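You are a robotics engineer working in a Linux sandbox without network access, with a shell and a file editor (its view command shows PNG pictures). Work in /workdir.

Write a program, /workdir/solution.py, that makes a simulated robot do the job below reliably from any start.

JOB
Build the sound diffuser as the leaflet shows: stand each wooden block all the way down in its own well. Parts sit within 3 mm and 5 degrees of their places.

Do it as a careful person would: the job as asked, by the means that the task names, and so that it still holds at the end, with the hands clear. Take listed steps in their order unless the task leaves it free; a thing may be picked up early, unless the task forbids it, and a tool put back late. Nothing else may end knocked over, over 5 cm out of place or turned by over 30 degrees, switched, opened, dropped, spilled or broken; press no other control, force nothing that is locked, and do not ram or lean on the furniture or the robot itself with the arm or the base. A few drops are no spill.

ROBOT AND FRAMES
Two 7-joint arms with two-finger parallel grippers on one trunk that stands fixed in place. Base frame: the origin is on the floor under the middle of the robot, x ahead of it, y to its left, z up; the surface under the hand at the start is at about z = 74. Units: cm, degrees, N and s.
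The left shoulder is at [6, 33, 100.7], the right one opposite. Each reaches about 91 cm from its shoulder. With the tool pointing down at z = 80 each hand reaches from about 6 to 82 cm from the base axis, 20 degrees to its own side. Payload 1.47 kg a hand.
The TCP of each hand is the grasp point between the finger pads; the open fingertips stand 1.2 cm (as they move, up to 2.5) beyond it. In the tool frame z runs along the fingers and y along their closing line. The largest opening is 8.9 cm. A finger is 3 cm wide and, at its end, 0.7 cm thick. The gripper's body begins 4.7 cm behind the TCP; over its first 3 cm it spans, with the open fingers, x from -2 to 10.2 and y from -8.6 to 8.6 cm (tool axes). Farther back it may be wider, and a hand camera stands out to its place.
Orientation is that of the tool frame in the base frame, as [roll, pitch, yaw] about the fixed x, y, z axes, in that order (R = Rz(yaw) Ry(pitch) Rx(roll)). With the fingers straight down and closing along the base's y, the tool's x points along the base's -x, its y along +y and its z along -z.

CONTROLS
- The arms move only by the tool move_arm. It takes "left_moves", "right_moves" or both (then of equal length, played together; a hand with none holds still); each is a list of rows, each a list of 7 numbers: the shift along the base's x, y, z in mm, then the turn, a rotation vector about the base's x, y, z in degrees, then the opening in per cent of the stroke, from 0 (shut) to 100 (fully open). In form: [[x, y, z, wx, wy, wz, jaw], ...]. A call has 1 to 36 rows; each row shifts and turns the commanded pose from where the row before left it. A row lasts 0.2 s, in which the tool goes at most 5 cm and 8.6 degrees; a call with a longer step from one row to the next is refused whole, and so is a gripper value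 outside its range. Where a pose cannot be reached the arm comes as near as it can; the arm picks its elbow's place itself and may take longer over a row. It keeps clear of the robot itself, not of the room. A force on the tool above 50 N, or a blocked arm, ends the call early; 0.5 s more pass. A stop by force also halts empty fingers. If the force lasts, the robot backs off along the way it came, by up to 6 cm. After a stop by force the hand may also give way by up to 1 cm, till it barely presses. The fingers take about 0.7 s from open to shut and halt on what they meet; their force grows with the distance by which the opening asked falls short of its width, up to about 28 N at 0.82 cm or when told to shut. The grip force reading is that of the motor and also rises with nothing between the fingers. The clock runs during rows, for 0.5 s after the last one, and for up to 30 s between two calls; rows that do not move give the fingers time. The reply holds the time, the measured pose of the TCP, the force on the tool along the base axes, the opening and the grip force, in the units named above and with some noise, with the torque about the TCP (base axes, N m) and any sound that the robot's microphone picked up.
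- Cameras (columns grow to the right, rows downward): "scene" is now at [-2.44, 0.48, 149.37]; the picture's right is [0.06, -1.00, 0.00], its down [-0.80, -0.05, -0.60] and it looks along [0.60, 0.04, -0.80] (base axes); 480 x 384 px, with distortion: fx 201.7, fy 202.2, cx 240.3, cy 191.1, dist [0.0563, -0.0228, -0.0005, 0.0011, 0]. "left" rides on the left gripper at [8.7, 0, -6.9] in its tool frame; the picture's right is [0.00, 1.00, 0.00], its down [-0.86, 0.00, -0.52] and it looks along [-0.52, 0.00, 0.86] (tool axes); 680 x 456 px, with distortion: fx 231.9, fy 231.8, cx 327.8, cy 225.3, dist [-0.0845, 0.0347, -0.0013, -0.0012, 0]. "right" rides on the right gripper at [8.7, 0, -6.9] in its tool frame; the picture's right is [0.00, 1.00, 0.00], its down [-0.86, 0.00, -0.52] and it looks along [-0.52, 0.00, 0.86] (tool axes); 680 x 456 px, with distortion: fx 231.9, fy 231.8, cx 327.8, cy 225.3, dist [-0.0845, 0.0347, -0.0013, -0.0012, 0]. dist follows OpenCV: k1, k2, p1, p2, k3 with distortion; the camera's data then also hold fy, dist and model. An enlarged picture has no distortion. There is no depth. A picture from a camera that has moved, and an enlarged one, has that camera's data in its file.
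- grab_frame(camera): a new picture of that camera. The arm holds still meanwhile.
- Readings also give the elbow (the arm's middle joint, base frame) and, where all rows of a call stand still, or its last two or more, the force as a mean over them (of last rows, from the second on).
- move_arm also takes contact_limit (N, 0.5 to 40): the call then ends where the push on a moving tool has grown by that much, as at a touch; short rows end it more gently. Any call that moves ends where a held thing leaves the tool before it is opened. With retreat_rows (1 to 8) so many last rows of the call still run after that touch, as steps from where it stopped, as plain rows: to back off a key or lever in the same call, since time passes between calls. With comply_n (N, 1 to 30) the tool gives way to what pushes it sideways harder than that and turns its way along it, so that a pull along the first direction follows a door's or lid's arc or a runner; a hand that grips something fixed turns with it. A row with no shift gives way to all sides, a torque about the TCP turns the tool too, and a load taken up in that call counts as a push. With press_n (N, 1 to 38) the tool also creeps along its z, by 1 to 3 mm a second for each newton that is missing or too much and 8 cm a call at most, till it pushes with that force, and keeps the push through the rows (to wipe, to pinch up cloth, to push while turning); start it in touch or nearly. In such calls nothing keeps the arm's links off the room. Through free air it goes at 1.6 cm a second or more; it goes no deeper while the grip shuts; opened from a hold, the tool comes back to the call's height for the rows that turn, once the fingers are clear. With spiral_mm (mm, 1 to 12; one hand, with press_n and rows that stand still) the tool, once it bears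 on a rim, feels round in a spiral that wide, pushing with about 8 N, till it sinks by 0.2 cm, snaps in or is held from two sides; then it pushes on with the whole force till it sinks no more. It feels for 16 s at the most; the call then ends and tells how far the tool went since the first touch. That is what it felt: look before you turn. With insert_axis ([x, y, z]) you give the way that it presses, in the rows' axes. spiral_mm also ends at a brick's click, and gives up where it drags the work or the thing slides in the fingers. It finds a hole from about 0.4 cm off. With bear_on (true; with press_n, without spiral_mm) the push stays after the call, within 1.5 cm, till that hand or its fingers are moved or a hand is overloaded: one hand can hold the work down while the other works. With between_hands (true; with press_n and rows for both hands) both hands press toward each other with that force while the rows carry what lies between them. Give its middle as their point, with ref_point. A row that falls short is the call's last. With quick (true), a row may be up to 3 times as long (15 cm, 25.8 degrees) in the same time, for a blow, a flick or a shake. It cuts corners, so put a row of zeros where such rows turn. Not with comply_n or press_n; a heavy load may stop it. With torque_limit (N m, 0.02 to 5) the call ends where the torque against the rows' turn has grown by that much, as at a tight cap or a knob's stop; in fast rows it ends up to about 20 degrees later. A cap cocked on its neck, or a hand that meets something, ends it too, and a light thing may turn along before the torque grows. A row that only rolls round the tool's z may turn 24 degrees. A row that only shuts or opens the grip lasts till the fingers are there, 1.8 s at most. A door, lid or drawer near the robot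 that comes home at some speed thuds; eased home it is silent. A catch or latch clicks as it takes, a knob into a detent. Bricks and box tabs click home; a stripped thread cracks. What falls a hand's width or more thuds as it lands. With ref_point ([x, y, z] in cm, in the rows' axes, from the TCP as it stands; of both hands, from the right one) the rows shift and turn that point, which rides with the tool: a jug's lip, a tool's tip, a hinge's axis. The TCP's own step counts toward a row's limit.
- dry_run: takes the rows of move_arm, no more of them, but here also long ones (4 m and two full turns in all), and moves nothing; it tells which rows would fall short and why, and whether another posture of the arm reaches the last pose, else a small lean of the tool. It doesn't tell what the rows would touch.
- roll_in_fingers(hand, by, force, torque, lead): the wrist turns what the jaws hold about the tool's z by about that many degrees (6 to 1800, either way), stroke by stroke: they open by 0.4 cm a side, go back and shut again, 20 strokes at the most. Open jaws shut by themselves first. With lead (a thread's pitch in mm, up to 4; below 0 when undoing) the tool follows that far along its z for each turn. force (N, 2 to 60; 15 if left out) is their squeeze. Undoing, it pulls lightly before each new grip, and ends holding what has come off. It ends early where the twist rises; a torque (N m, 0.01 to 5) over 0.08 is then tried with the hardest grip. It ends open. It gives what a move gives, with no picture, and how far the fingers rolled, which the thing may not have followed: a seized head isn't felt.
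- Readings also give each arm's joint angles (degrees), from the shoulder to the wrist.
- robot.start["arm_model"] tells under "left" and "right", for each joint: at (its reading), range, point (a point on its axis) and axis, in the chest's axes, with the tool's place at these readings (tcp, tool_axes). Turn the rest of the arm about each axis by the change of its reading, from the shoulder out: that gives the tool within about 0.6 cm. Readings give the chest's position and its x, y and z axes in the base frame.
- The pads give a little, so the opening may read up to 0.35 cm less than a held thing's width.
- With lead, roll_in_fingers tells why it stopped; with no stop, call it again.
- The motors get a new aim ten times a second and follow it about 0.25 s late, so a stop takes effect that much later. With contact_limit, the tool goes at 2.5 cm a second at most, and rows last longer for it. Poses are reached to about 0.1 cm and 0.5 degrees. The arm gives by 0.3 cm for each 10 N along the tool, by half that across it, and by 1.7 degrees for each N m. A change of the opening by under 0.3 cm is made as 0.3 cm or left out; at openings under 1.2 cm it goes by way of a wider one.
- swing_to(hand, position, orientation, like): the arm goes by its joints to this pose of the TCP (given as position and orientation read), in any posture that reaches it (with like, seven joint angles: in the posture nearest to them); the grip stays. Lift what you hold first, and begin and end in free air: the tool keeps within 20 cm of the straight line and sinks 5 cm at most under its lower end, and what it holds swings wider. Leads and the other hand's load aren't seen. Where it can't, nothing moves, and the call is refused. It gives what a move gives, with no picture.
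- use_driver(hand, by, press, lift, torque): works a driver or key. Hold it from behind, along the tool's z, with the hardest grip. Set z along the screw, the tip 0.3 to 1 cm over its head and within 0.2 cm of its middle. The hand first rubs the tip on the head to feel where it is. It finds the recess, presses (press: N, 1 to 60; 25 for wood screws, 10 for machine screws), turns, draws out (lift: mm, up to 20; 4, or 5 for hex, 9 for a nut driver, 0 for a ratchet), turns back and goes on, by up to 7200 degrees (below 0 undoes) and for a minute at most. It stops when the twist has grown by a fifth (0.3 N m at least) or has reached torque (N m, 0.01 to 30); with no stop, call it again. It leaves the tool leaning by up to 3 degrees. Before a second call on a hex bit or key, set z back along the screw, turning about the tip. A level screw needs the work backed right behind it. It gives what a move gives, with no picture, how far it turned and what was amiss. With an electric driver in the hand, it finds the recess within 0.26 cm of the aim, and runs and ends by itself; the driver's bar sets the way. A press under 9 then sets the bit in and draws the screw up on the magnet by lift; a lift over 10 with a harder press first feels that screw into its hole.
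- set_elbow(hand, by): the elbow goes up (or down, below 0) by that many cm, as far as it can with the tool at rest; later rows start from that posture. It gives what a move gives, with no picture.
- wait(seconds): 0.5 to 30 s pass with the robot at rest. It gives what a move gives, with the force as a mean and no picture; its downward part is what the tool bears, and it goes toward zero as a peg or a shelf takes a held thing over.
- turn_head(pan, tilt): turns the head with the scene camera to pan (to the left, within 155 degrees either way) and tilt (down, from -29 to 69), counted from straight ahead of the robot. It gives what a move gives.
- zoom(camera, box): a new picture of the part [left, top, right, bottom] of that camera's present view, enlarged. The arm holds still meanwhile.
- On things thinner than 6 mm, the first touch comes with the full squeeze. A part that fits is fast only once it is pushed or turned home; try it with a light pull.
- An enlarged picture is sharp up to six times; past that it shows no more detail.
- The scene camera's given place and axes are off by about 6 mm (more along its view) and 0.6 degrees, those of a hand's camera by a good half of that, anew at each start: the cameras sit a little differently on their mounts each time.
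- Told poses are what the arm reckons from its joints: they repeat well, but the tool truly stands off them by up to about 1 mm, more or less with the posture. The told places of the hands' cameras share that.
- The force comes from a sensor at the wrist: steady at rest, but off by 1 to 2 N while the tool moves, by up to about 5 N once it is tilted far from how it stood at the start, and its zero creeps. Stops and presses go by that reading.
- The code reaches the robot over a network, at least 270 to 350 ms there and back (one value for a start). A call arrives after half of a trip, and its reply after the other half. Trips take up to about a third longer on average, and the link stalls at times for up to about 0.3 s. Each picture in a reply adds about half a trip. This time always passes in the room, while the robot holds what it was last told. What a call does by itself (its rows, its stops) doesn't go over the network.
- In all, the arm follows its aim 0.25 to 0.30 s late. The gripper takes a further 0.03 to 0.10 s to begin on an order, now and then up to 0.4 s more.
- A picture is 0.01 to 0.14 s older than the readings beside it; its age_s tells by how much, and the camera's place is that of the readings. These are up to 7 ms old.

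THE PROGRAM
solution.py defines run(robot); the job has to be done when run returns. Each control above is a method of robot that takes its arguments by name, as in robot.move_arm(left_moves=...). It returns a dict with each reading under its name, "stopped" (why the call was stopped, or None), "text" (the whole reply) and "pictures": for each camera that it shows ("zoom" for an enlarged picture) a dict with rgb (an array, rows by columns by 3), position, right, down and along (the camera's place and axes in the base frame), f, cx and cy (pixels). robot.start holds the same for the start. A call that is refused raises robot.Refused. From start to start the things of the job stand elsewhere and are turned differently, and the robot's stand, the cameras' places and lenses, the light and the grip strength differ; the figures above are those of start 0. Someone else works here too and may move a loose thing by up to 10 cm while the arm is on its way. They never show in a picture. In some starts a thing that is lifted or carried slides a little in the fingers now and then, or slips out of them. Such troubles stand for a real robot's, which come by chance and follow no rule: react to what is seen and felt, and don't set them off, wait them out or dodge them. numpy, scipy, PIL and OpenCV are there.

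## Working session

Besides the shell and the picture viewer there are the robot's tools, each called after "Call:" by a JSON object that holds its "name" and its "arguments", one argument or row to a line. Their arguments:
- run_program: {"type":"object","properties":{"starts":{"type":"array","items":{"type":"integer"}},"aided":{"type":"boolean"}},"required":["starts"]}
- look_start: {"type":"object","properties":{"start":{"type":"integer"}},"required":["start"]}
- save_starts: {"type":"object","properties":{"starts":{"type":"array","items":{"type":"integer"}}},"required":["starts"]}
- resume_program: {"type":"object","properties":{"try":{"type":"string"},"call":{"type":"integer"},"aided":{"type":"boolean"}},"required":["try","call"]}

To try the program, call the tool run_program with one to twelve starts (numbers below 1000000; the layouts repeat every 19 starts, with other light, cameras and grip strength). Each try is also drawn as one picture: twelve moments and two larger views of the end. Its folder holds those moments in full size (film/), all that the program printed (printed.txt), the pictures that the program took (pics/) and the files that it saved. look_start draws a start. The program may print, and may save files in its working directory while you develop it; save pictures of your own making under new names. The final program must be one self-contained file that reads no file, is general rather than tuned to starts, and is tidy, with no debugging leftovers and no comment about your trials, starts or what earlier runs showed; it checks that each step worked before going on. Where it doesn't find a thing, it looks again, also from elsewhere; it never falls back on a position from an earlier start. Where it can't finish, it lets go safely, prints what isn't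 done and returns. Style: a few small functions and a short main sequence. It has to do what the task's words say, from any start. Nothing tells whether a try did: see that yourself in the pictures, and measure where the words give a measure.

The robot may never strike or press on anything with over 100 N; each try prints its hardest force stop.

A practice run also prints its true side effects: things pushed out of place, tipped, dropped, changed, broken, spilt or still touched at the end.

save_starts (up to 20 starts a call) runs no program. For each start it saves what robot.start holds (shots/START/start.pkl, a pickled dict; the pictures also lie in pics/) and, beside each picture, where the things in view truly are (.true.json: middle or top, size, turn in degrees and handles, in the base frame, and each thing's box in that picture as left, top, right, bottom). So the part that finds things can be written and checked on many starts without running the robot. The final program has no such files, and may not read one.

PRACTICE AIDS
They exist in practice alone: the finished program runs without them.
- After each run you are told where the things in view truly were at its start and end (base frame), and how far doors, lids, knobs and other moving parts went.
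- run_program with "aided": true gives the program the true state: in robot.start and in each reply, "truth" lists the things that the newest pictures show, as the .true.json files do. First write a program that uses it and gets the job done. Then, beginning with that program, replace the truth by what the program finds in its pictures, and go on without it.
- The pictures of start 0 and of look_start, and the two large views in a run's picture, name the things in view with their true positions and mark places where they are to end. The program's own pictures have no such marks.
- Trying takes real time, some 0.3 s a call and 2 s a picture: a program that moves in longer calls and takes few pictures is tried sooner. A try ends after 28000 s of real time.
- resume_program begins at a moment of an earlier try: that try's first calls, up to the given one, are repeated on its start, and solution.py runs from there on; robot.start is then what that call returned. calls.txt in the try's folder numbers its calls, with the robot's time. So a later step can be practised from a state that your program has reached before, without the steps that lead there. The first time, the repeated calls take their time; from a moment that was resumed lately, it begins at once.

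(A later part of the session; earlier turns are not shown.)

```bash
cd /workdir && cat dev/p1.py
```

```text
"""Build the sound diffuser: read the leaflet's plan, then seat the blocks colour by colour.

Lengths are in cm and angles in degrees. A pose is a 4 x 4 matrix. A box is the matrix that
maps the cube from -1 to 1 onto it. A block's frame lies in its middle, with z along its
height. The tray's frame lies on the table under its middle, with x away from its red mark.
"""
from collections import Counter
from dataclasses import dataclass
from functools import cache
from itertools import pairwise, product

import cv2
import numpy as np
from numpy.linalg import inv, norm
from scipy import ndimage
from scipy.optimize import least_squares
from scipy.spatial.transform import Rotation

TABLE = 74.0
HEIGHTS = {'white': 3.0, 'orange': 5.5, 'teal': 8.0, 'brown': 10.5}  # in the order of the leaflet's steps
COLOURS = list(HEIGHTS)
SIDE, CHAMFER = 3.6, 0.16
PITCH, ROWS, COLUMNS = 4.0, 4, 5
DECK, FLOOR, RIDGE, RIM = 1.0, 1.2, 2.1, 2.2  # heights of the base plate, the wells' floor, their walls' roofs and tops
PLATE = (9.5, 11.5)  # half the size of the tray's base plate
LEAN, PRINT_SCALE, PRINT_HEIGHT = 26, 0.51, 6.3  # of the leaflet and of its view from above
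TIP = 2.47  # how far the fingertips stand beyond the TCP when they hold a block
UP = np.array([0.0, 0.0, 1.0])
DOWN = np.diag([1.0, -1.0, -1.0, 1.0])  # the tool pointing down, its camera on the far side
RANDOM = np.random.default_rng(0)


class Trouble(Exception):
    """A step did not work as expected."""


# Geometry

def shift(x=0.0, y=0.0, z=0.0):
    pose = np.eye(4)
    pose[:3, 3] = x, y, z
    return pose


def turn(x=0.0, y=0.0, z=0.0):
    pose = np.eye(4)
    pose[:3, :3] = Rotation.from_rotvec([x, y, z], degrees=True).as_matrix()
    return pose


def nudged(pose, step):
    """The pose shifted by step[:3] and turned about its own origin by step[3:], in base axes."""
    return shift(*pose[:3, 3] + step[:3]) @ turn(*step[3:]) @ shift(*-pose[:3, 3]) @ pose


def difference(start, end):
    """The step that nudges one pose to the other."""
    spin = Rotation.from_matrix(end[:3, :3] @ start[:3, :3].T).as_rotvec(degrees=True)
    return np.r_[end[:3, 3] - start[:3, 3], spin]


def placed(pose, points):
    return points @ pose[:3, :3].T + pose[:3, 3]


def unit(vectors):
    return vectors / np.maximum(norm(vectors, axis=-1, keepdims=True), 1e-9)


def slant(axis):
    """The angle between an axis and straight up."""
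    return np.degrees(np.arccos(np.clip(axis[2], -1, 1)))


def ramp(value, start, end):
    return np.clip((value - start) / (end - start), 0, 1)


def lattice(*axes):
    return np.stack(np.meshgrid(*axes, indexing='ij'), -1).squeeze().astype(float)


def box(x, y, z):
    """The box that spans these three ranges."""
    ranges = np.array([x, y, z], float)
    return shift(*ranges.mean(1)) @ np.diag([*np.ptp(ranges, axis=1) / 2, 1])


def corners(solid):
    return placed(solid, np.array(list(product((-1, 1), repeat=3))))


def clearance(movers, obstacles, enough=2.0):
    """The least gap between two sets of boxes, by separating axes; below zero where they overlap."""
    a, b = np.reshape(movers, (-1, 4, 4)), np.reshape(obstacles, (-1, 4, 4))
    apart = np.abs(a[:, None, :3, 3] - b[:, :3, 3]) - np.abs(a[:, None, :3, :3]).sum(-1) - np.abs(b[:, :3, :3]).sum(-1)
    i, j = np.nonzero(apart.max(-1) < enough)
    if not len(i):
        return enough
    edges = np.concatenate([a[i, :3, :3], b[j, :3, :3]], 2)
    sides = unit(edges.transpose(0, 2, 1))
    axes = np.concatenate([sides, unit(np.cross(sides[:, :3, None], sides[:, None, 3:]).reshape(-1, 9, 3))], 1)
    gaps = np.abs(axes @ (a[i, :3, 3:] - b[j, :3, 3:]))[..., 0] - np.abs(axes @ edges).sum(-1)
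    return min(enough, np.where(norm(axes, axis=-1) > 0.5, gaps, -np.inf).max(1).min())


def hidden(eye, points, boxes):
    """Which points lie in or behind one of the boxes, seen from the eye."""
    into = inv(np.reshape(boxes, (-1, 4, 4)))
    origin = (into @ [*eye, 1])[:, None, :3]
    rays = (points - eye) @ into[:, :3, :3].transpose(0, 2, 1) + 1e-9
    near, far = np.sort([(-1 - origin) / rays, (1 - origin) / rays], axis=0)
    return (np.maximum(near.max(-1), 0) < np.minimum(far.min(-1), 1)).any(0)


@cache
def gripper(opening):
    """Boxes round the hand in the tool frame: fingers and their links first, then body, wrist and camera."""
    links = [(1.5, 0.75, 0.0), (1.0, 1.6, 0.8), (1.4, 2.3, 3.4), (1.4, 3.6, 4.9), (1.0, 5.2, 6.2)]
    parts = [box((-wide, wide), (side * opening / 2, side * (opening / 2 + thick)), (-6.5, TIP - back))
             for wide, thick, back in links for side in (-1, 1)]
    return np.array(parts + [box((-2.6, 2.6), (-5.4, 5.4), (-9, -4.6)), box((-6.2, 5), (-7, 7), (-19, -8)),
                             box((-11, 11), (-11, 11), (-31, -19)), box((4, 10.5), (-1.8, 1.8), (-13, -6.3))])


def tray_boxes(tray):
    x, y = PITCH * ROWS / 2 + 0.12, PITCH * COLUMNS / 2 + 0.12
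    return [tray @ box((-x, x), (-y, y), (0, RIM)), tray @ box((-PLATE[0], PLATE[0]), (-PLATE[1], PLATE[1]), (0, FLOOR)),
            tray @ box((-1.3, 1.3), (-13.8, 13.8), (0, FLOOR))]


def cell(row, column):
    """A well's place in the tray's frame; rows count from the far side, columns from the left."""
    return shift(PITCH * ((ROWS - 1) / 2 - row), PITCH * ((COLUMNS - 1) / 2 - column))


# Pictures

class View:
    """A picture with its camera; its tone is log red/green, log green/blue and log brightness."""

    def __init__(self, picture, tool, opening):
        self.rgb = picture['rgb'].astype(np.float32)
        self.tool = tool
        self.hand = list(tool @ gripper(round(opening, 1))[:11])
        self.told = shift(*picture['position'])
        self.told[:3, :3] = Rotation.from_matrix(np.transpose([picture[k] for k in ('right', 'down', 'along')])).as_matrix()
        self.camera = self.told
        self.focus = np.array([picture['f'], picture.get('fy', picture['f'])])
        self.middle = np.array([picture['cx'], picture['cy']])
        self.dist = picture.get('dist', np.zeros(5))
        logs = np.log(cv2.GaussianBlur(self.rgb, (0, 0), 0.7) + 4)
        self.tone = np.dstack([logs[..., 0] - logs[..., 1], logs[..., 1] - logs[..., 2], logs.mean(2)])

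    @property
    def eye(self):
        return self.camera[:3, 3]

    def remount(self, error):
        """Correct the camera's place by an error of its mount, given in the tool frame."""
        self.camera = self.tool @ nudged(inv(self.tool) @ self.told, error)

    def project(self, points):
        local = placed(inv(self.camera), points)
        x, y = (local[..., i] / np.maximum(local[..., 2], 1e-3) for i in (0, 1))
        k1, k2, p1, p2, k3 = self.dist
        r = np.minimum(x * x + y * y, 9)
        gain = 1 + r * (k1 + r * (k2 + r * k3))
        bent = [x * gain + 2 * p1 * x * y + p2 * (r + 2 * x * x), y * gain + 2 * p2 * x * y + p1 * (r + 2 * y * y)]
        return (np.stack(bent, -1) * self.focus + self.middle).astype(np.float32)

    def sample(self, image, points):
        """The image's values at a 2D array of points in the room; NaN outside the picture."""
        return cv2.remap(image, self.project(points), None, cv2.INTER_LINEAR, borderValue=(np.nan,) * 4)

    def sees(self, points, blockers):
        pixels = self.project(points)
        framed = ((pixels > 4) & (pixels < np.array(self.rgb.shape[1::-1]) - 5)).all(1)
        return framed & ~hidden(self.eye, points, self.hand + blockers)

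    def silhouette(self, boxes):
        mask = np.zeros(self.rgb.shape[:2], np.uint8)
        for solid in boxes:
            points = placed(solid, lattice(*[np.linspace(-1, 1, 5)] * 3).reshape(-1, 3))
            ahead = points[unit(points - self.eye) @ self.camera[:3, 2] > 0.3]
            if len(ahead) > 2:
                cv2.fillConvexPoly(mask, cv2.convexHull(self.project(ahead).astype(np.int32)), 1)
        return cv2.dilate(mask, np.ones((5, 5))) > 0

    def table_tone(self):
        ground = lattice(np.arange(25, 85), np.arange(-50, 50), [TABLE])
        tones = self.sample(self.tone, ground).reshape(-1, 3)
        return np.median(tones[self.sees(ground.reshape(-1, 3), [])], 0)


def likeness(tone, colour):
    """From 0 to 1, how much a tone (relative to the table's) is like a colour. The table is like white."""
    a, b, light = np.moveaxis(tone, -1, 0)
    shade = np.maximum(-light, 0)
    if colour == 'white':
        return ramp(b - 0.2 * shade, 0.2, 0.14) * ramp(np.abs(a) - 0.08 * shade, 0.14, 0.09) * ramp(shade, 1.3, 1.0)
    if colour == 'orange':
        return ramp(a - 0.16 * shade, 0.24, 0.32) * ramp(b, 0.38, 0.48)
    if colour == 'teal':
        return ramp(a, -0.15, -0.3)
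    if colour == 'brown':
        return ramp(a - 0.75 * b, 0.02, 0.07) * ramp(a, 0.1, 0.17) * ramp(b - 0.2 * a, -0.05, 0.02) * ramp(b, 0.52, 0.44)
    if colour == 'red':
        return ramp(a - 2.5 * b, 0, 0.2) * ramp(a, 0.3, 0.45)
    return ramp(b, 0.14, 0.22) * ramp(a - 0.75 * b, 0.03, -0.02) * ramp(a, 0, 0.05)


# The tray and the leaflet

def match_tray(view, plane, size, yaws, scale=1.0):
    """Find the tray's wooden border and red mark on a plane; gives the score and the frame there."""
    step, reach = 0.2 * scale, 68
    ground = placed(plane, lattice(*[np.arange(-size, size, step)] * 2, [0]))
    tone = view.sample(view.tone, ground)
    wood, red = (np.nan_to_num(likeness(tone, colour)) for colour in ('wood', 'red'))
    patch = lattice(*[np.arange(-reach, reach + 1) * 0.2] * 2, [0])
    found = []
    for yaw in yaws:
        x, y, _ = np.moveaxis(placed(turn(z=-yaw), patch), -1, 0)
        out = np.maximum(np.abs(x) - PLATE[0], np.abs(y) - PLATE[1])
        border, ring, mark = (np.float32(part / part.sum()) for part in (
            (out < 0) & (out > -1.2), (out > 0) & (out < 1.2), (np.abs(x + 8.8) < 0.5) & (np.abs(y) < 3.5)))
        scores = cv2.matchTemplate(wood, border - ring, cv2.TM_CCORR) + 0.3 * cv2.matchTemplate(red, mark, cv2.TM_CCORR)
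        _, score, _, (j, i) = cv2.minMaxLoc(scores)
        found.append((score, shift(*ground[i + reach, j + reach] - plane[:3, 3]) @ plane @ turn(z=yaw)))
    return max(found, key=lambda match: match[0])


def tray_walls(tray):
    """The middle of each wall's roof, and the direction across that wall."""
    x, y = (PITCH * (np.arange(count + 1) - count / 2) for count in (ROWS, COLUMNS))
    across_x = lattice(x, y[:-1] + PITCH / 2, [RIDGE]).reshape(-1, 3)
    across_y = lattice(x[:-1] + PITCH / 2, y, [RIDGE]).reshape(-1, 3)
    return placed(tray, np.r_[across_x, across_y]), np.repeat(tray[:3, :2].T, [len(across_x), len(across_y)], 0)


def sight_walls(view, tray, reach):
    """Rays in the camera's frame to the bright roofs of the walls, and which of them are clear."""
    middles, across = tray_walls(tray)
    offsets = np.arange(-reach - 0.3, reach + 0.3, 0.02)
    lines = middles[:, None] + across[:, None] * offsets[:, None]
    along = np.cross(across, UP)[:, None]
    tone = np.mean([view.sample(view.tone, lines + along * t) for t in np.linspace(-1.2, 1.2, 13)], 0)
    slope = ndimage.gaussian_filter1d(tone[..., 2], 1.5, order=1)
    band = np.sqrt(np.maximum(np.roll(slope, 6, 1), 0) * np.maximum(-np.roll(slope, -6, 1), 0))
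    band = ndimage.gaussian_filter1d(np.nan_to_num(band * likeness(tone, 'wood')), 1.5) * (np.abs(offsets) < reach)
    roofs = lines[np.arange(len(lines)), band.argmax(1)]
    return placed(inv(view.camera), roofs), band.max(1) > 0.3 * np.median(band.max(1))


def calibrate(views, rough):
    """Fit the error of the camera's mount and the tray's frame to several views of its walls."""
    def apply(unknowns):
        for view in views:
            view.remount(unknowns[:6])
        return nudged(rough, np.r_[unknowns[6:8], 0, 0, 0, unknowns[8]])

    def misses(unknowns):
        middles, across = tray_walls(apply(unknowns))
        for view, (rays, clear) in zip(views, sightings):
            rays = rays @ view.camera[:3, :3].T
            hits = view.eye + rays * (middles[:, 2:] - view.eye[2]) / rays[:, 2:]
            yield from ((hits - middles) * across).sum(1)[clear]

    spread = np.array([0.4, 0.4, 0.4, 0.6, 0.6, 0.6, 5, 5, 10])
    unknowns = np.zeros(9)
    for reach in (1.6, 0.8, 0.3, 0.2):
        sightings = [sight_walls(view, apply(unknowns), reach) for view in views]
        unknowns = least_squares(lambda u: np.r_[np.array(list(misses(u))) / 0.03, u / spread], unknowns, loss='soft_l1').x
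    good = np.sum(np.abs(list(misses(unknowns))) < 0.06) / (len(views) * len(tray_walls(rough)[0]))
    return good, unknowns[:6], apply(unknowns)


def locate_print(view, guess):
    """Find the frame of the leaflet's view from above, which is at a known height on the leaning sheet."""
    spot, yaws = guess, np.arange(-30, 31, 5)
    for size, step in ((24, 2.5), (10, 1), (9, 0)):
        planes = [shift(*spot) @ turn(z=yaw) @ turn(y=LEAN - 90) for yaw in yaws]
        matches = [match_tray(view, plane, size, [0], PRINT_SCALE) for plane in planes]
        best = np.argmax([score for score, _ in matches])
        score, frame = matches[best]
        ray = frame[:3, 3] - view.eye
        spot, yaws = view.eye + ray * (guess[2] - view.eye[2]) / ray[2], yaws[best] + step * np.arange(-4, 5)
    return score, frame


def read_cells(view, frame):
    """The colour printed in each well of the view from above ('wood' if it stays empty), or None if unclear."""
    patch = lattice(*[np.linspace(-0.9, 0.9, 7)] * 2, [0])
    paper = lattice([-10.5, 10.3], np.linspace(-10, 10, 21), [0])
    neutral = np.nanmedian(view.sample(view.tone, placed(frame, paper * PRINT_SCALE)), (0, 1))
    cells = {}
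    for place in product(range(ROWS), range(COLUMNS)):
        tone = view.sample(view.tone, placed(frame, placed(cell(*place), patch) * PRINT_SCALE)) - neutral
        shares = {colour: np.nan_to_num(likeness(tone, colour)).mean() for colour in COLOURS + ['wood']}
        shares['wood'] -= shares['orange']
        cells[place] = max(shares, key=shares.get)
        if shares[cells[place]] < 0.6:
            return None
    return cells


# Blocks

@dataclass(eq=False)
class Block:
    colour: str
    pose: np.ndarray
    well: tuple = None  # set once it is seated where the plan wants it

    @property
    def half(self):
        return np.array([SIDE, SIDE, HEIGHTS[self.colour]]) / 2

    @property
    def box(self):
        return self.pose @ np.diag([*self.half, 1])

    def at(self, pose):
        return Block(self.colour, pose)


@cache
def outline(height):
    """Points on a block's edges: for each its place, its edge's direction and the normals of the two faces."""
    a, b, h = SIDE / 2, SIDE / 2 - CHAMFER, height / 2
    out, slope = (1, 0, 0), unit(np.array([1, 0, 1]))
    edges = [((a, -a, h - CHAMFER), (a, a, h - CHAMFER), out, slope), ((b, -b, h), (b, b, h), slope, UP),
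             ((a, a, 0), (a, a, h - CHAMFER), out, (0, 1, 0))]
    rows = np.array([(np.add(start, np.subtract(end, start) * t), unit(np.subtract(end, start)), first, second)
                     for start, end, first, second in edges for t in np.linspace(0.1, 0.9, 2 + int(2 * norm(np.subtract(end, start))))])
    return np.concatenate([rows @ (turn(z=90 * k) @ turn(x=flip))[:3, :3].T for k in range(4) for flip in (0, 180)]).transpose(1, 0, 2)


def skin():
    """Points on the faces of the cube from -1 to 1, and their normals."""
    face = lattice([1], *[np.linspace(-0.8, 0.8, 4)] * 2).reshape(-1, 3)
    points = np.concatenate([side * np.roll(face, k, 1) for k in range(3) for side in (-1, 1)])
    return points, np.trunc(points)


def sight_edges(view, block, blockers, reach):
    """Search across the block's visible edges; gives for each point its place, the direction across the edge,
    a pixel's size there, and the offsets and strengths of the five best steps in brightness."""
    points, along, first, second = outline(HEIGHTS[block.colour]) @ block.pose[:3, :3].T
    points = points + block.pose[:3, 3]
    facing = np.sum([((view.eye - points) * normal).sum(1) > 0 for normal in (first, second)], 0)
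    keep = np.flatnonzero((facing > 0) & view.sees(points, blockers))
    if not len(keep):
        return np.zeros((0, 17))
    points, along, outer = points[keep], along[keep], facing[keep, None] == 1
    across = unit(np.cross(along, view.eye - points))
    across *= np.sign((across * (first + second)[keep]).sum(1, keepdims=True))
    pixel = (points - view.eye) @ view.camera[:3, 2:3] / view.focus[0]
    span = reach / pixel + 1.5
    steps = np.arange(-int(span.max()) - 4, int(span.max()) + 4.1, 0.5)
    lines = points[:, None] + across[:, None] * (steps * pixel)[..., None]
    rgb = np.mean([view.sample(view.rgb, lines + along[:, None] * t) for t in (-0.12, 0, 0.12)], 0)
    slope = norm(ndimage.gaussian_filter1d(rgb, 1.2, 1, order=1), axis=2) / (norm(rgb, axis=2).mean(1, keepdims=True) + 40)
    like = likeness(view.sample(view.tone, lines), block.colour)
    if block.colour == 'white':  # it takes on the tint of what is near, and the table is like it
        fits = np.maximum(np.roll(like, 5, 1), 0.8)
    else:
        fits = np.maximum(np.roll(like, 5, 1), 0.4) * (1 - 0.6 * np.roll(like, -5, 1) * outer)
    left, right = np.roll(slope, 1, 1), np.roll(slope, -1, 1)
    peaks = (slope >= left) & (slope >= right) & (np.abs(steps) < span)
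    strengths = np.nan_to_num(peaks * fits * slope ** 2 / (slope ** 2 + 0.012 ** 2))
    offsets = pixel * (steps + np.nan_to_num((right - left) / (8 * slope - 4 * left - 4 * right + 1e-9)).clip(-0.25, 0.25))
    best = np.argsort(-strengths * np.exp(-(steps / span) ** 2), axis=1)[:, :5]
    return np.c_[points, across, pixel, np.take_along_axis(offsets, best, 1), np.take_along_axis(strengths, best, 1)]


def fit(block, views, blockers, freedom=np.eye(6), reaches=(0.8, 0.4, 0.15), starts=40):
    """Draw a block onto its edges in the views by the steps that freedom spans; gives its support and pose."""
    pose, sizes = block.pose, np.sqrt(freedom ** 2 @ np.repeat([1, 40 / norm(block.half)], 3) ** 2)
    for reach in reaches:
        edges = np.concatenate([sight_edges(view, block.at(pose), blockers, reach) for view in views])
        if len(edges) < 12:
            return 0.0, pose
        points, across, pixel, offsets, strengths = np.split(edges, [3, 6, 7, 12], axis=1)
        effect = np.c_[across, np.radians(np.cross(points - pose[:3, 3], across))] @ freedom.T * sizes
        steps = RANDOM.normal(0, reach, (starts, len(freedom))) * np.linspace(0, 0.6, starts)[:, None]
        for slack in (0.2, 0.12, 0.06, 0.03, 0, 0):
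            scale = np.hypot(0.6 * pixel, 0.025) + slack * reach
            misses = offsets - (steps @ effect.T)[..., None]
            pulls = strengths / (1 + 0.25 * (misses / scale) ** 2) ** 3
            weighted = effect.T * (pulls.sum(2) / scale.T ** 2)[:, None]
            steps += np.linalg.solve(weighted @ effect + 4 * np.eye(len(freedom)),
                                     ((pulls * misses).sum(2) / scale.T ** 2 @ effect)[..., None])[..., 0]
        supports = pulls.max(2).mean(1)
        pose = nudged(pose, steps[supports.argmax()] * sizes @ freedom)
    return supports.max(), pose


def colour_shares(block, views, blockers):
    """How much each visible point on the block's faces has its colour."""
    points, normals = skin()
    points, normals = placed(block.box, points), normals @ block.pose[:3, :3].T
    shares = [np.zeros(0)]
    for view in views:
        seen = view.sees(points, blockers) & ((unit(view.eye - points) * normals).sum(1) > 0.3)
        shares.append(likeness(view.sample(view.tone, points[None])[0, seen], block.colour))
    return np.concatenate(shares)


def rested(block):
    """The block's pose laid flat on the table if it is nearly so, else None."""
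    axis = np.abs(block.pose[2, :3]).argmax()
    up = block.pose[:3, axis] * np.sign(block.pose[2, axis])
    rise = TABLE + block.half[axis] - block.pose[2, 3]
    if slant(up) > 6 or abs(rise) > 0.3:
        return None
    return nudged(block.pose, np.r_[0, 0, rise, slant(up) * unit(np.cross(up, UP))])


SLIDE = np.eye(6)[[0, 1, 5]]


def refine(block, views, blockers):
    """Fit a block freely, or sliding on the table where it rests there; gives a score and the block."""
    support, pose = fit(block, views, blockers)
    flat = rested(block.at(pose))
    if flat is not None:
        support, pose = fit(block.at(flat), views, blockers, SLIDE, (0.15,))
    shares = colour_shares(block.at(pose), views, blockers)
    return support * shares.sum() / (len(shares) + 3) * (1 if flat is None else 1.1), block.at(pose)


def colour_volume(views, colour, known, leaflet, grid):
    """For each point of a grid over the table, how well the views agree that an unknown block of this colour is there."""
    total, count = 0, 0
    for view in views:
        like = likeness(view.tone, colour)
        unsure = np.max([likeness(view.tone, other) for other in COLOURS[1:]], 0)
        if colour == 'white':
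            light = view.tone[..., 2]
            ground = cv2.blur(like * np.minimum(light, 0.15), (61, 61)) / (cv2.blur(like, (61, 61)) + 0.1)
            like, unsure = like * ramp(light - ground, 0.1, 0.25), np.maximum(unsure, like)
        evidence = np.maximum(like, 0.35 * unsure)
        evidence[view.silhouette([leaflet] + [other.box for other in known if other.colour == colour])] = 0.35
        weight = np.where(view.silhouette([leaflet] + [other.box for other in known]) & (evidence <= 0.35), 0.3, 1)
        image = np.dstack([evidence * weight, weight]).astype(np.float32) * ~view.silhouette(view.hand)[..., None]
        values = np.nan_to_num(view.sample(image, grid.reshape(len(grid), -1, 3))).reshape(*grid.shape[:3], 2)
        behind = view.eye[:2] + (grid - view.eye)[..., :2] * (view.eye[2] - TABLE) / (view.eye[2] - grid[..., 2:])
        values[((behind < grid[0, 0, 0, :2]) | (behind > grid[-1, -1, 0, :2])).any(-1)] *= 0.2
        total, count = total + values[..., 0], count + values[..., 1]
    return (total + 0.2) / (count + 0.7)


def guess_poses(colour, volume, origin, voxel, seed, count=150):
    """Let standing, lying and tumbled guesses climb the colour volume; gives the best few of each kind."""
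    half, kind = Block(colour, None).half, np.arange(3 * count) // count
    points, normals = skin()

    def worth(middles, turns):
        axes = turns.as_matrix().transpose(0, 2, 1)
        places = (points * half) @ axes + middles[:, None]
        weights = np.maximum((normals @ axes)[..., 2], 0) + (0.05 if colour == 'white' else 0.7)
        values = ndimage.map_coordinates(volume, np.moveaxis((places - origin) / voxel, -1, 0), order=1)
        return (values * weights).sum(1) / weights.sum(1)

    free = np.where(kind[:, None] == 2, 1, SLIDE.sum(0))
    angles = RANDOM.uniform(0, 360, (len(kind), 3)) * free[:, 3:] + np.outer(kind == 1, [90, 0, 0])
    turns = Rotation.from_euler('xyz', angles, degrees=True)
    middles = seed + RANDOM.normal(0, 0.8, (len(kind), 3))
    middles[kind < 2, 2] = origin[2] + voxel + np.where(kind == 0, half[2], half[0])[kind < 2]
    scores = worth(middles, turns)
    for size in np.geomspace(1, 0.12, 70):
        steps = RANDOM.normal(0, size, free.shape) * free * (RANDOM.random(free.shape) < 0.6)
        trial = middles + steps[:, :3], Rotation.from_rotvec(0.4 * steps[:, 3:]) * turns
        better = (new := worth(*trial)) > scores
        middles[better], scores[better] = trial[0][better], new[better]
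        turns = Rotation.from_quat(np.where(better[:, None], trial[1].as_quat(), turns.as_quat()))
    ranks = np.argsort(-scores)
    picks = [i for k, some in enumerate((2, 3, 8)) for i in ranks[kind[ranks] == k][:4 * some:4] if scores[i] > 0.88 * scores.max()]
    return [shift(*middles[i]) @ turn(*turns[i].as_rotvec(degrees=True)) for i in picks]


def search(views, colour, missing, known, tray, leaflet):
    """Find up to so many blocks of a colour that are not among the known ones."""
    voxel, found = 0.6, []
    grid = tray[:3, 3] + lattice(np.arange(-42, 42, voxel), np.arange(-64, 64, voxel), np.arange(-voxel, 17, voxel))
    volume = colour_volume(views, colour, known, leaflet, grid)
    volume[..., 0] = 0
    seeds = ndimage.uniform_filter(volume, (5, 5, 3))

    def strike(solid):
        seeds[(np.abs(placed(inv(solid), grid)) < 1).all(-1)] = 0

    for other in known:
        strike(other.pose @ np.diag([*other.half + 0.5, 1]))
    for _ in range(missing + 5):
        seed = grid.reshape(-1, 3)[seeds.argmax()]
        if len(found) == missing or seeds.max() < 0.4:
            break
        others = [other.box for other in known + found]
        blockers = others + tray_boxes(tray)
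        best, block = 0.35, None
        for pose in guess_poses(colour, volume, grid[0, 0, 0], voxel, seed):
            score, fitted = refine(Block(colour, pose), views, blockers)
            if score > best and clearance(fitted.box, others + [leaflet]) > -1:
                best, block = score, fitted
            if best > 0.55:
                break
        strike(shift(*seed) @ box((-2, 2), (-2, 2), (-3, 3)))
        if block:
            found.append(block)
            strike(block.pose @ np.diag([*block.half + 1.2, 1]))
    return found
```

```bash
cd /workdir && sed -n 1,420p dev/p2.py
```

```text
# The arms

STROKE, PLAY = 8.9, 1.4  # the fingers' full opening, and how much wider than a block they open
CEILING = TABLE + 13.5  # an empty hand travels above this height
MARGIN = 0.25  # the least gap between the hand and anything else


def lowest(boxes):
    return (boxes[:, 2, 3] - np.abs(boxes[:, 2, :3]).sum(1)).min()


def way_out(tool):
    """The direction nearest to straight up in which open fingers come off a block."""
    return unit(UP - tool[2, 1] * tool[:3, 1])


def raised(tool, load, level, way=UP):
    """The tool's pose drawn back along a way until all of its load is above a level."""
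    return shift(*way / way[2] * max(level - lowest(tool @ load), 0)) @ tool


class Arm:
    def __init__(self, robot, name, side):
        self.robot, self.name, self.side = robot, name, side
        self.shoulder = np.array([6, 33 * side, 100.7])
        self.read(robot.start)
        self.lens = View(robot.start['pictures'][name], self.pose, self.opening)
        self.mount, self.neutral, self.tray = np.zeros(6), np.zeros(3), None
        self.jaw, self.parked = STROKE, False

    def read(self, reply):
        self.pose = shift(*reply[f'{self.name}_position'])
        self.pose[:3, :3] = Rotation.from_euler('xyz', reply[f'{self.name}_orientation'], degrees=True).as_matrix()
        self.opening = reply[f'{self.name}_gripper_width']

    def bearing(self, point):
        x, y, _ = point - self.shoulder
        return np.degrees(np.arctan2(y, x))

    def strain(self, tools, rise=12.5):
        """How hard it is to take each pose and to rise from it; infinite where that is out of reach."""
        camera, along = tools[..., :3, 0], tools[..., :3, 2]
        flange = tools[..., :3, 3] - 24.7 * along
        out = flange - self.shoulder
        across = unit(out - along * (out * along).sum(-1, keepdims=True))
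        wrist = out - 7.6 * across
        stretch = np.maximum(norm(wrist, axis=-1), norm(wrist + rise * UP, axis=-1))
        forearm = wrist / 65 - UP * np.sqrt(1 - ramp(norm(wrist, axis=-1, keepdims=True), 0, 65) ** 2)
        bend = (forearm * across).sum(-1)
        tilt, twist = (np.degrees(np.arccos(np.clip(cosine, -1, 1))) for cosine in (-along[..., 2], (camera * across).sum(-1)))
        possible = (stretch < 63.8) & (bend > 0.15) & (tilt < 57) & (twist + tilt < 150) & (flange[..., 0] > 22)
        return np.where(possible, tilt / 12 + (twist / 140) ** 2 + ramp(stretch, 61, 64) + ramp(bend, 0.4, 0.15), np.inf)

    def attitude(self, tool):
        """A pose as place, lean and heading; the heading is counted the way that the wrist can turn."""
        lean = slant(-tool[:3, 2]) * unit(np.cross(tool[:3, 2], UP))
        x, y = (turn(*-lean) @ tool)[:2, 0]
        bearing = self.bearing(tool[:3, 3] - 24.7 * tool[:3, 2])
        return np.r_[tool[:3, 3], lean[:2], bearing + (np.degrees(np.arctan2(y, x)) - bearing + 180) % 360 - 180]

    def line(self, start, end, pace=4.0):
        a, b = self.attitude(start), self.attitude(end)
        count = 1 + int(max(norm(b[:3] - a[:3]) / pace, (norm(b[3:5] - a[3:5]) + abs(b[5] - a[5])) / 7.5))
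        return [shift(*at[:3]) @ turn(*at[3:5]) @ turn(z=at[5]) @ DOWN for at in np.linspace(a, b, count + 1)]

    def route(self, start, end, load, obstacles, floor=CEILING):
        """The lowest clear line from over one pose to over another; empty if there is none."""
        for level in np.arange(floor, CEILING + 8, 1.0):
            path = self.line(raised(start, load, level), raised(end, load, level))
            if clearance([tool @ load for tool in path], obstacles) > 1.6:
                return path
        return []

    def rows(self, path):
        steps = [difference(a, b) for a, b in pairwise(path)]
        return [[*(10 * step[:3]).tolist(), *step[3:].tolist(), min(100.0, 100 * self.jaw / STROKE)] for step in steps]

    def can_follow(self, path):
        try:
            return 'fall short' not in self.robot.dry_run(**{f'{self.name}_moves': self.rows([self.pose] + path)})['text']
        except self.robot.Refused:
            return False

    def move(self, tool, pace=4.0, **options):
        """Go straight to a pose; gives whether a touch that was asked for ended the move."""
        rows, self.parked = self.rows(self.line(self.pose, tool, pace) + [tool] * 2), False
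        for first in range(0, len(rows), 36):
            reply = self.robot.move_arm(**{f'{self.name}_moves': rows[first:first + 36]}, **options)
            self.read(reply)
            if reply['stopped'] and 'as was asked' in reply['stopped']:
                return True
            if reply['stopped']:
                raise Trouble(reply['stopped'])
        miss = difference(self.pose, tool)
        if norm(miss[:3]) > 1 or norm(miss[3:]) > 4:
            raise Trouble(f'the {self.name} hand fell short of its aim')
        return False

    def travel(self, tool, load, obstacles, floor=CEILING):
        """Rise, and cross to over a pose."""
        path = self.route(self.pose, tool, load, obstacles, floor)
        if not path:
            raise Trouble(f'the {self.name} hand has no clear way')
        if path[0][2, 3] > self.pose[2, 3] + 0.3:
            self.move(path[0], 2.5)
        self.move(path[-1])

    def set_jaw(self, opening):
        self.jaw = float(opening)
        self.move(self.pose)

    def rest_pose(self):
        return shift(28, 50 * self.side, 114) @ DOWN

    def swing_to_rest(self):
        self.read(self.robot.swing_to(hand=self.name, position=self.rest_pose()[:3, 3].tolist(), orientation=[180, 0, 0],
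                                      like=[-35, -45, 0, 120, 0, 100, -35]))
        self.parked = True

    def vantage(self, point, distance, twist, lean=0, aside=0):
        """A pose that points the tool at a point, leaning back as far as is needed to reach it."""
        tools = np.array([shift(*point) @ turn(z=self.bearing(point)) @ turn(y=-tilt) @ turn(z=twist * self.side) @ DOWN
                          @ shift(0, aside, -distance) for tilt in range(lean, 57, 4)])
        tools = np.array([raised(tool, gripper(STROKE), CEILING) for tool in tools])
        return tools[self.strain(tools, 0).argmin()]

    def look(self, subject=None):
        """A view from the hand's camera: all of it, or enlarged to a box."""
        if subject is None:
            view = View(self.robot.grab_frame(camera=self.name)['pictures'][self.name], self.pose, self.opening)
            self.neutral = view.table_tone()
        else:
            pixels = self.lens.project(placed(self.lens.tool @ inv(self.pose), corners(subject)))
            frame = np.clip([pixels.min(0) - 12, pixels.max(0) + 12], [[0, 0], [60, 60]],
                            self.lens.rgb.shape[1::-1] - np.array([[60, 60], [0, 0]]))
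            picture = self.robot.zoom(camera=self.name, box=frame.astype(int).ravel().tolist())['pictures']['zoom']
            view = View(picture, self.pose, self.opening)
        view.tone -= self.neutral
        view.remount(self.mount)
        return view


# What is where

SURVEY_STATIONS = [(42, 44, 30), (62, 46, 80), (74, 24, 0), (60, 12, -60), (42, 18, -115)]  # x, y and twist
TRAY_STATIONS = [(36, -110, 0, 8), (36, 0, 0, -8), (36, 110, 0, 8), (16, 120, 0, 0), (16, 40, 0, 5), (16, -40, 0, -5), (16, -120, 0, 0)]


class Scene:
    def __init__(self, robot):
        self.arms = [Arm(robot, 'left', 1), Arm(robot, 'right', -1)]
        self.fixtures = [box((0, 120), (-80, 80), (TABLE - 5, TABLE))]
        self.tray = self.leaflet = None
        self.plan, self.blocks, self.setbacks = {}, [], 0

    def blockers(self, block):
        """What may hide a block from a camera."""
        return [other.box for other in self.blocks if other is not block] + tray_boxes(self.tray)

    def obstacles(self, *ignored):
        """What the hands must stay clear of; loose blocks get some room to spare."""
        return np.array(self.fixtures + [block.pose @ np.diag([*block.half + (0 if block.well else 0.3), 1])
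                                         for block in self.blocks if block not in ignored])

    def nearest_arm(self, point):
        return min(self.arms, key=lambda arm: norm(point - arm.shoulder))

    def park(self, arm):
        if not arm.parked:
            arm.travel(arm.rest_pose(), gripper(STROKE), self.obstacles())
            arm.swing_to_rest()

    def call_on(self, arm):
        self.park(next(other for other in self.arms if other is not arm))

    def look_from(self, arm, tool, subject=None):
        self.call_on(arm)
        arm.travel(tool, gripper(STROKE), self.obstacles())
        return arm.look(subject)

    def open_wells(self, colour):
        taken = [block.well for block in self.blocks]
        return [well for well in self.plan if self.plan[well] == colour and well not in taken]

    def seat(self, well):
        """The pose of the block that belongs in a well."""
        return self.tray @ cell(*well) @ shift(z=FLOOR + HEIGHTS[self.plan[well]] / 2)

    def enter(self, block):
        """Take note of a block, as seated if it is all the way down in a well of its colour."""
        block = block.at(block.pose @ turn(x=180 * (block.pose[2, 2] < 0)))
        for well in self.open_wells(block.colour):
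            if norm(block.pose[:3, 3] - self.seat(well)[:3, 3]) < 0.5 and slant(block.pose[:3, 2]) < 5:
                block = Block(block.colour, self.seat(well), well)
        self.blocks.append(block)

    def missing(self, colour):
        return list(self.plan.values()).count(colour) - sum(block.colour == colour for block in self.blocks)

    def unfilled(self):
        return [(colour, well) for colour in COLOURS for well in self.open_wells(colour)]


def find_tray(scene, arm):
    """Find the tray, and measure it and the mount of this arm's camera from all sides, near and far."""
    for x, y, twist in ((58, 8, 0), (55, 20, 60), (62, 0, -60), (50, 30, 0)):
        view = scene.look_from(arm, arm.vantage(np.array([x, y * arm.side, TABLE]), 36, twist))
        score, plate = match_tray(view, shift(58, 0, TABLE + DECK), 40, range(-180, 180, 3))
        if score < 0.6:
            continue
        rough = shift(z=-DECK) @ plate
        views = [scene.look_from(arm, arm.vantage(rough[:3, 3], *station), tray_boxes(rough)[0]) for station in TRAY_STATIONS]
        good, mount, tray = calibrate(views, rough)
        if good > 0.6:
            arm.mount, arm.tray = mount, tray
            return tray
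    raise Trouble('the tray was not found')


def read_leaflet(scene):
    """Read the view from above until two readings agree; gives the wells' colours and a box round the leaflet."""
    spot, readings = placed(scene.tray, np.array([27.5, -12.5, PRINT_HEIGHT])), []
    for lean, aside, arm in product((32, 20, 44), (0, 12), scene.arms):
        score, frame = locate_print(scene.look_from(arm, arm.vantage(spot, 30, 0, lean, aside * arm.side)), spot)
        if score < 0.5:
            continue
        view = arm.look(frame @ box((-6, 6), (-7, 7), (0, 0)))
        score, frame = locate_print(view, frame[:3, 3])
        cells = read_cells(view, frame)
        if cells and cells in readings:
            return {well: colour for well, colour in cells.items() if colour in HEIGHTS}, frame @ box((-8, 24), (-10, 35), (-14, 0.8))
        readings.append(cells)
    raise Trouble('the leaflet could not be read')


def inspect(scene, block):
    """Look at a block closely from three sides to tell how it lies."""
    arm = scene.nearest_arm(block.pose[:3, 3])
    views = [scene.look_from(arm, arm.vantage(block.pose[:3, 3], 17, twist), block.box) for twist in (-100, 0, 100)]
    flips = [(0, 0), (90, 0), (0, 90)] if block.colour == 'white' else [(0, 0)]
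    fits = [refine(block.at(block.pose @ turn(*flip)), views, scene.blockers(block)) for flip in flips]
    return max(fits, key=lambda each: each[0])


def still_there(scene, block, views):
    score, seen = refine(block, views, scene.blockers(block))
    miss = difference(block.pose, seen.pose)
    return score > 0.35 and norm(miss[:3]) < 0.5 and norm(miss[3:]) < 10


def survey(scene):
    """Look over the table with both hands, each time from slightly elsewhere, and bring the blocks up to date."""
    views, untouched = [], scene.setbacks == 0
    for arm, (x, y, twist) in product(scene.arms, SURVEY_STATIONS):
        point = np.array([x, y * arm.side, TABLE]) + RANDOM.uniform(-4, 4, 3) * [1, 1, 0]
        views.append(scene.look_from(arm, arm.vantage(point, 36, twist + RANDOM.uniform(-15, 15))))
    scene.blocks = [block for block in scene.blocks if block.well or still_there(scene, block, views)]
    for colour in reversed(COLOURS):
        if not scene.missing(colour):
            continue
        for block in search(views, colour, scene.missing(colour), scene.blocks, scene.tray, scene.leaflet):
            if untouched and abs(block.pose[2, 2]) > 0.999:
                scene.enter(block)
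                continue
            score, block = inspect(scene, block)
            if score > 0.4:
                scene.enter(block)


# Planning

@dataclass
class Move:
    arm: Arm
    block: Block
    grip: np.ndarray  # the tool's pose in the block's frame
    width: float
    goal: np.ndarray

    @property
    def load(self):
        """The hand and the block in it, in the tool frame."""
        return np.array([*gripper(self.width + PLAY), self.block.at(inv(self.grip)).box])

    def gap(self, pose, obstacles):
        """The room to spare in taking the block from a pose, or in leaving it there."""
        tool, body, rises = pose @ self.grip, self.block.at(pose).box, np.arange(0, 13, 1.5)
        hand = [shift(*way_out(tool) * rise) @ tool @ gripper(self.width + PLAY) for rise in rises]
        lifted = [shift(z=rise) @ body for rise in rises[1:]]
        return min(clearance(hand, [body, *obstacles], 0.6), clearance(lifted, obstacles, 0) + 0.6 + MARGIN)


@cache
def grips(colour):
    """The ways to hold a block: the tool's poses in its frame, the widths held, and a price for shallow holds."""
    height = HEIGHTS[colour]
    end = max(height - SIDE, 0) / 2
    faces = [(shift(z=z) @ turn(z=90 * k), SIDE) for z in sorted({-end, 0, end}) for k in range(4)]
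    faces += [(turn(x=side), height) for side in (-90, 90) if height < 6]
    ways = [(face @ turn(y=angle) @ DOWN @ shift(z=depth - TIP), width, price)
            for face, width in faces for angle in range(0, 360, 9) for depth, price in ((0.8, 0), (0.2, 0.3), (-0.15, 0.8), (-0.45, 2))]
    return [np.array(column) for column in zip(*ways)]


def moves(scene, block, goals, ignored=(), steepest=57):
    """Yield the ways to take a block to one of the goals, the easiest first."""
    obstacles = scene.obstacles(block, *ignored)
    tools, widths, prices = grips(block.colour)
    prices = prices + RANDOM.random(len(prices)) * min(0.2 * scene.setbacks, 1)
    picks = np.array([arm.strain(block.pose @ tools) for arm in scene.arms]) + prices
    usable = np.flatnonzero(np.isfinite(picks).any(0) & (np.abs((block.pose @ tools)[:, 2, 1]) < 0.72))
    drops = np.array(goals)[:, None] @ tools[usable]
    totals = np.array([arm.strain(drops) for arm in scene.arms]) + picks[:, None, usable]
    totals[:, -drops[..., 2, 2] < np.cos(np.radians(steepest))] = np.inf
    totals += 0.02 * norm(drops[..., :3, 3] - block.pose[:3, 3], axis=-1)
    free = {}
    for a, g, k in zip(*np.unravel_index(np.argsort(totals, axis=None)[:np.isfinite(totals).sum()], totals.shape)):
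        move = Move(scene.arms[a], block, tools[usable[k]], widths[usable[k]], goals[g])
        if k not in free:
            free[k] = move.gap(block.pose, obstacles) > MARGIN
        if free[k] and move.gap(move.goal, obstacles) > MARGIN:
            yield move


def to_wells(scene, block, ignored=()):
    goals = [scene.seat(well) @ turn(z=90 * k) for well in scene.open_wells(block.colour) for k in range(4)]
    return moves(scene, block, goals, ignored, 30)


def to_spots(scene, block, standing, ignored=()):
    """Yield the ways to stand or lay a block on a clear spot, preferably one between the arms."""
    spots = lattice(scene.tray[0, 3] + np.arange(-30, 12, 5), np.arange(-45, 46, 5), [TABLE]).reshape(-1, 3)
    others = scene.obstacles(block)[1:]
    room = np.array([clearance(shift(*spot) @ box((-0.1, 0.1), (-0.1, 0.1), (0, 10)), others, 12) for spot in spots])
    worth = np.where(room > (4 if standing else 7.5), room - 0.15 * np.abs(spots[:, 1]) - 0.1 * np.abs(spots[:, 0] - 38), -np.inf)
    rests = [shift(z=block.half[2])] if standing else [shift(z=SIDE / 2) @ turn(x=90) @ turn(z=90 * k) for k in range(4)]
    goals = [shift(*spot) @ turn(z=yaw) @ rest for spot in spots[np.argsort(-worth)[:8]] for yaw in range(0, 360, 45) for rest in rests]
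    return moves(scene, block, goals, ignored)


def advances(scene, block, ignored=(), steps=3):
    """Yield the moves that bring a block nearer to a well: into it, upright on a clear spot, or lying on one."""
    yield from to_wells(scene, block, ignored)
    for left, standing in ((1, True), (2, False))[:steps - 1]:
        verdicts = {}
        for move in to_spots(scene, block, standing, ignored):
            if id(move.goal) not in verdicts:
                verdicts[id(move.goal)] = any(advances(scene, block.at(move.goal), (block, *ignored), left))
            if verdicts[id(move.goal)]:
                yield move


def clearings(scene, block, ignored=()):
    """Yield the moves that merely take a block out of the way."""
    for standing in (True, False):
        yield from to_spots(scene, block, standing, ignored)


def first_workable(scene, candidates):
    """The first move that has clear ways and that the robot finds in reach, or None."""
    for move, _ in zip(candidates, range(12)):
        arm, pick, drop = move.arm, move.block.pose @ move.grip, move.goal @ move.grip
        there = arm.route(arm.pose, pick, gripper(move.width + PLAY), scene.obstacles())
        back = arm.route(pick, drop, move.load, scene.obstacles(move.block), TABLE + 3)
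        if there and back:
            scene.call_on(arm)
            if arm.can_follow([*there[:-1:4], there[-1], pick, *back[:-1:4], back[-1], drop]):
                return move
    return None


def choose_move(scene):
    """Clear stray blocks off the tray, then seat the colour that is due; make room where that is needed."""
    colour = scene.unfilled()[0][0]
    loose = [block for block in scene.blocks if not block.well]
    strays = [block for block in loose if clearance(block.box, tray_boxes(scene.tray)[0] @ np.diag([1, 1, 15, 1])) < 0]
    due = strays or [block for block in loose if block.colour == colour]
    due.sort(key=lambda block: -abs(block.pose[1, 3] - scene.tray[1, 3]))
    kinds = [advances] + [clearings] * bool(strays)
    for kind, block in product(kinds, due):
        if (kind is clearings or block.colour == colour) and (move := first_workable(scene, kind(scene, block))):
            return move
    for others, block in product((loose, scene.blocks), due):
        for wish, _ in zip(kinds[-1](scene, block, others), range(10)):
            for other in others:
                if other is not block and min(wish.gap(pose, [other.box]) for pose in (block.pose, wish.goal)) < MARGIN + 0.3:
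                    if move := first_workable(scene, clearings(scene, other)):
                        return move
    raise Trouble(f'no way was found to go on with the {colour} blocks')


# Handling

def pick_up(scene, move):
    arm, block, hand = move.arm, move.block, gripper(move.width + PLAY)
    arm.jaw = move.width + PLAY
    tool = block.pose @ move.grip
    arm.travel(raised(tool, hand, CEILING, way_out(tool)), hand, scene.obstacles())
    support, pose = fit(block, [arm.look(block.box)], scene.blockers(block), SLIDE)
    if support < 0.4 or norm(pose[:3, 3] - block.pose[:3, 3]) > 1:
        raise Trouble(f'a {block.colour} block is not where it was')
    block.pose, tool = pose, pose @ move.grip
    arm.move(raised(tool, hand, CEILING, way_out(tool)))
    if arm.move(tool, 1.0, contact_limit=4):
        raise Trouble('the hand met something on its way down')
    arm.set_jaw(0)
    if abs(arm.opening - move.width) > 0.4:
        raise Trouble(f'the fingers missed the {block.colour} block')


def check_hold(scene, move):
    """Measure how the block sits between the fingers, where it may have slid or swung."""
    arm, block = move.arm, move.block
    view = arm.look(block.at(arm.pose @ inv(move.grip)).box)
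    x, y, z = arm.pose[:3, :3].T
    freedom = np.array([[*x, 0, 0, 0], [*y, 0, 0, 0], [*z, 0, 0, 0], [0, 0, 0, *y]])
    guesses = [arm.pose @ shift(z=1.5 + sunk) @ turn(y=swing) @ shift(z=-1.5) @ inv(move.grip)
               for sunk, swing in product((0, 0.8), (0, -6, 6, -15, 15, -28, 28))]
```

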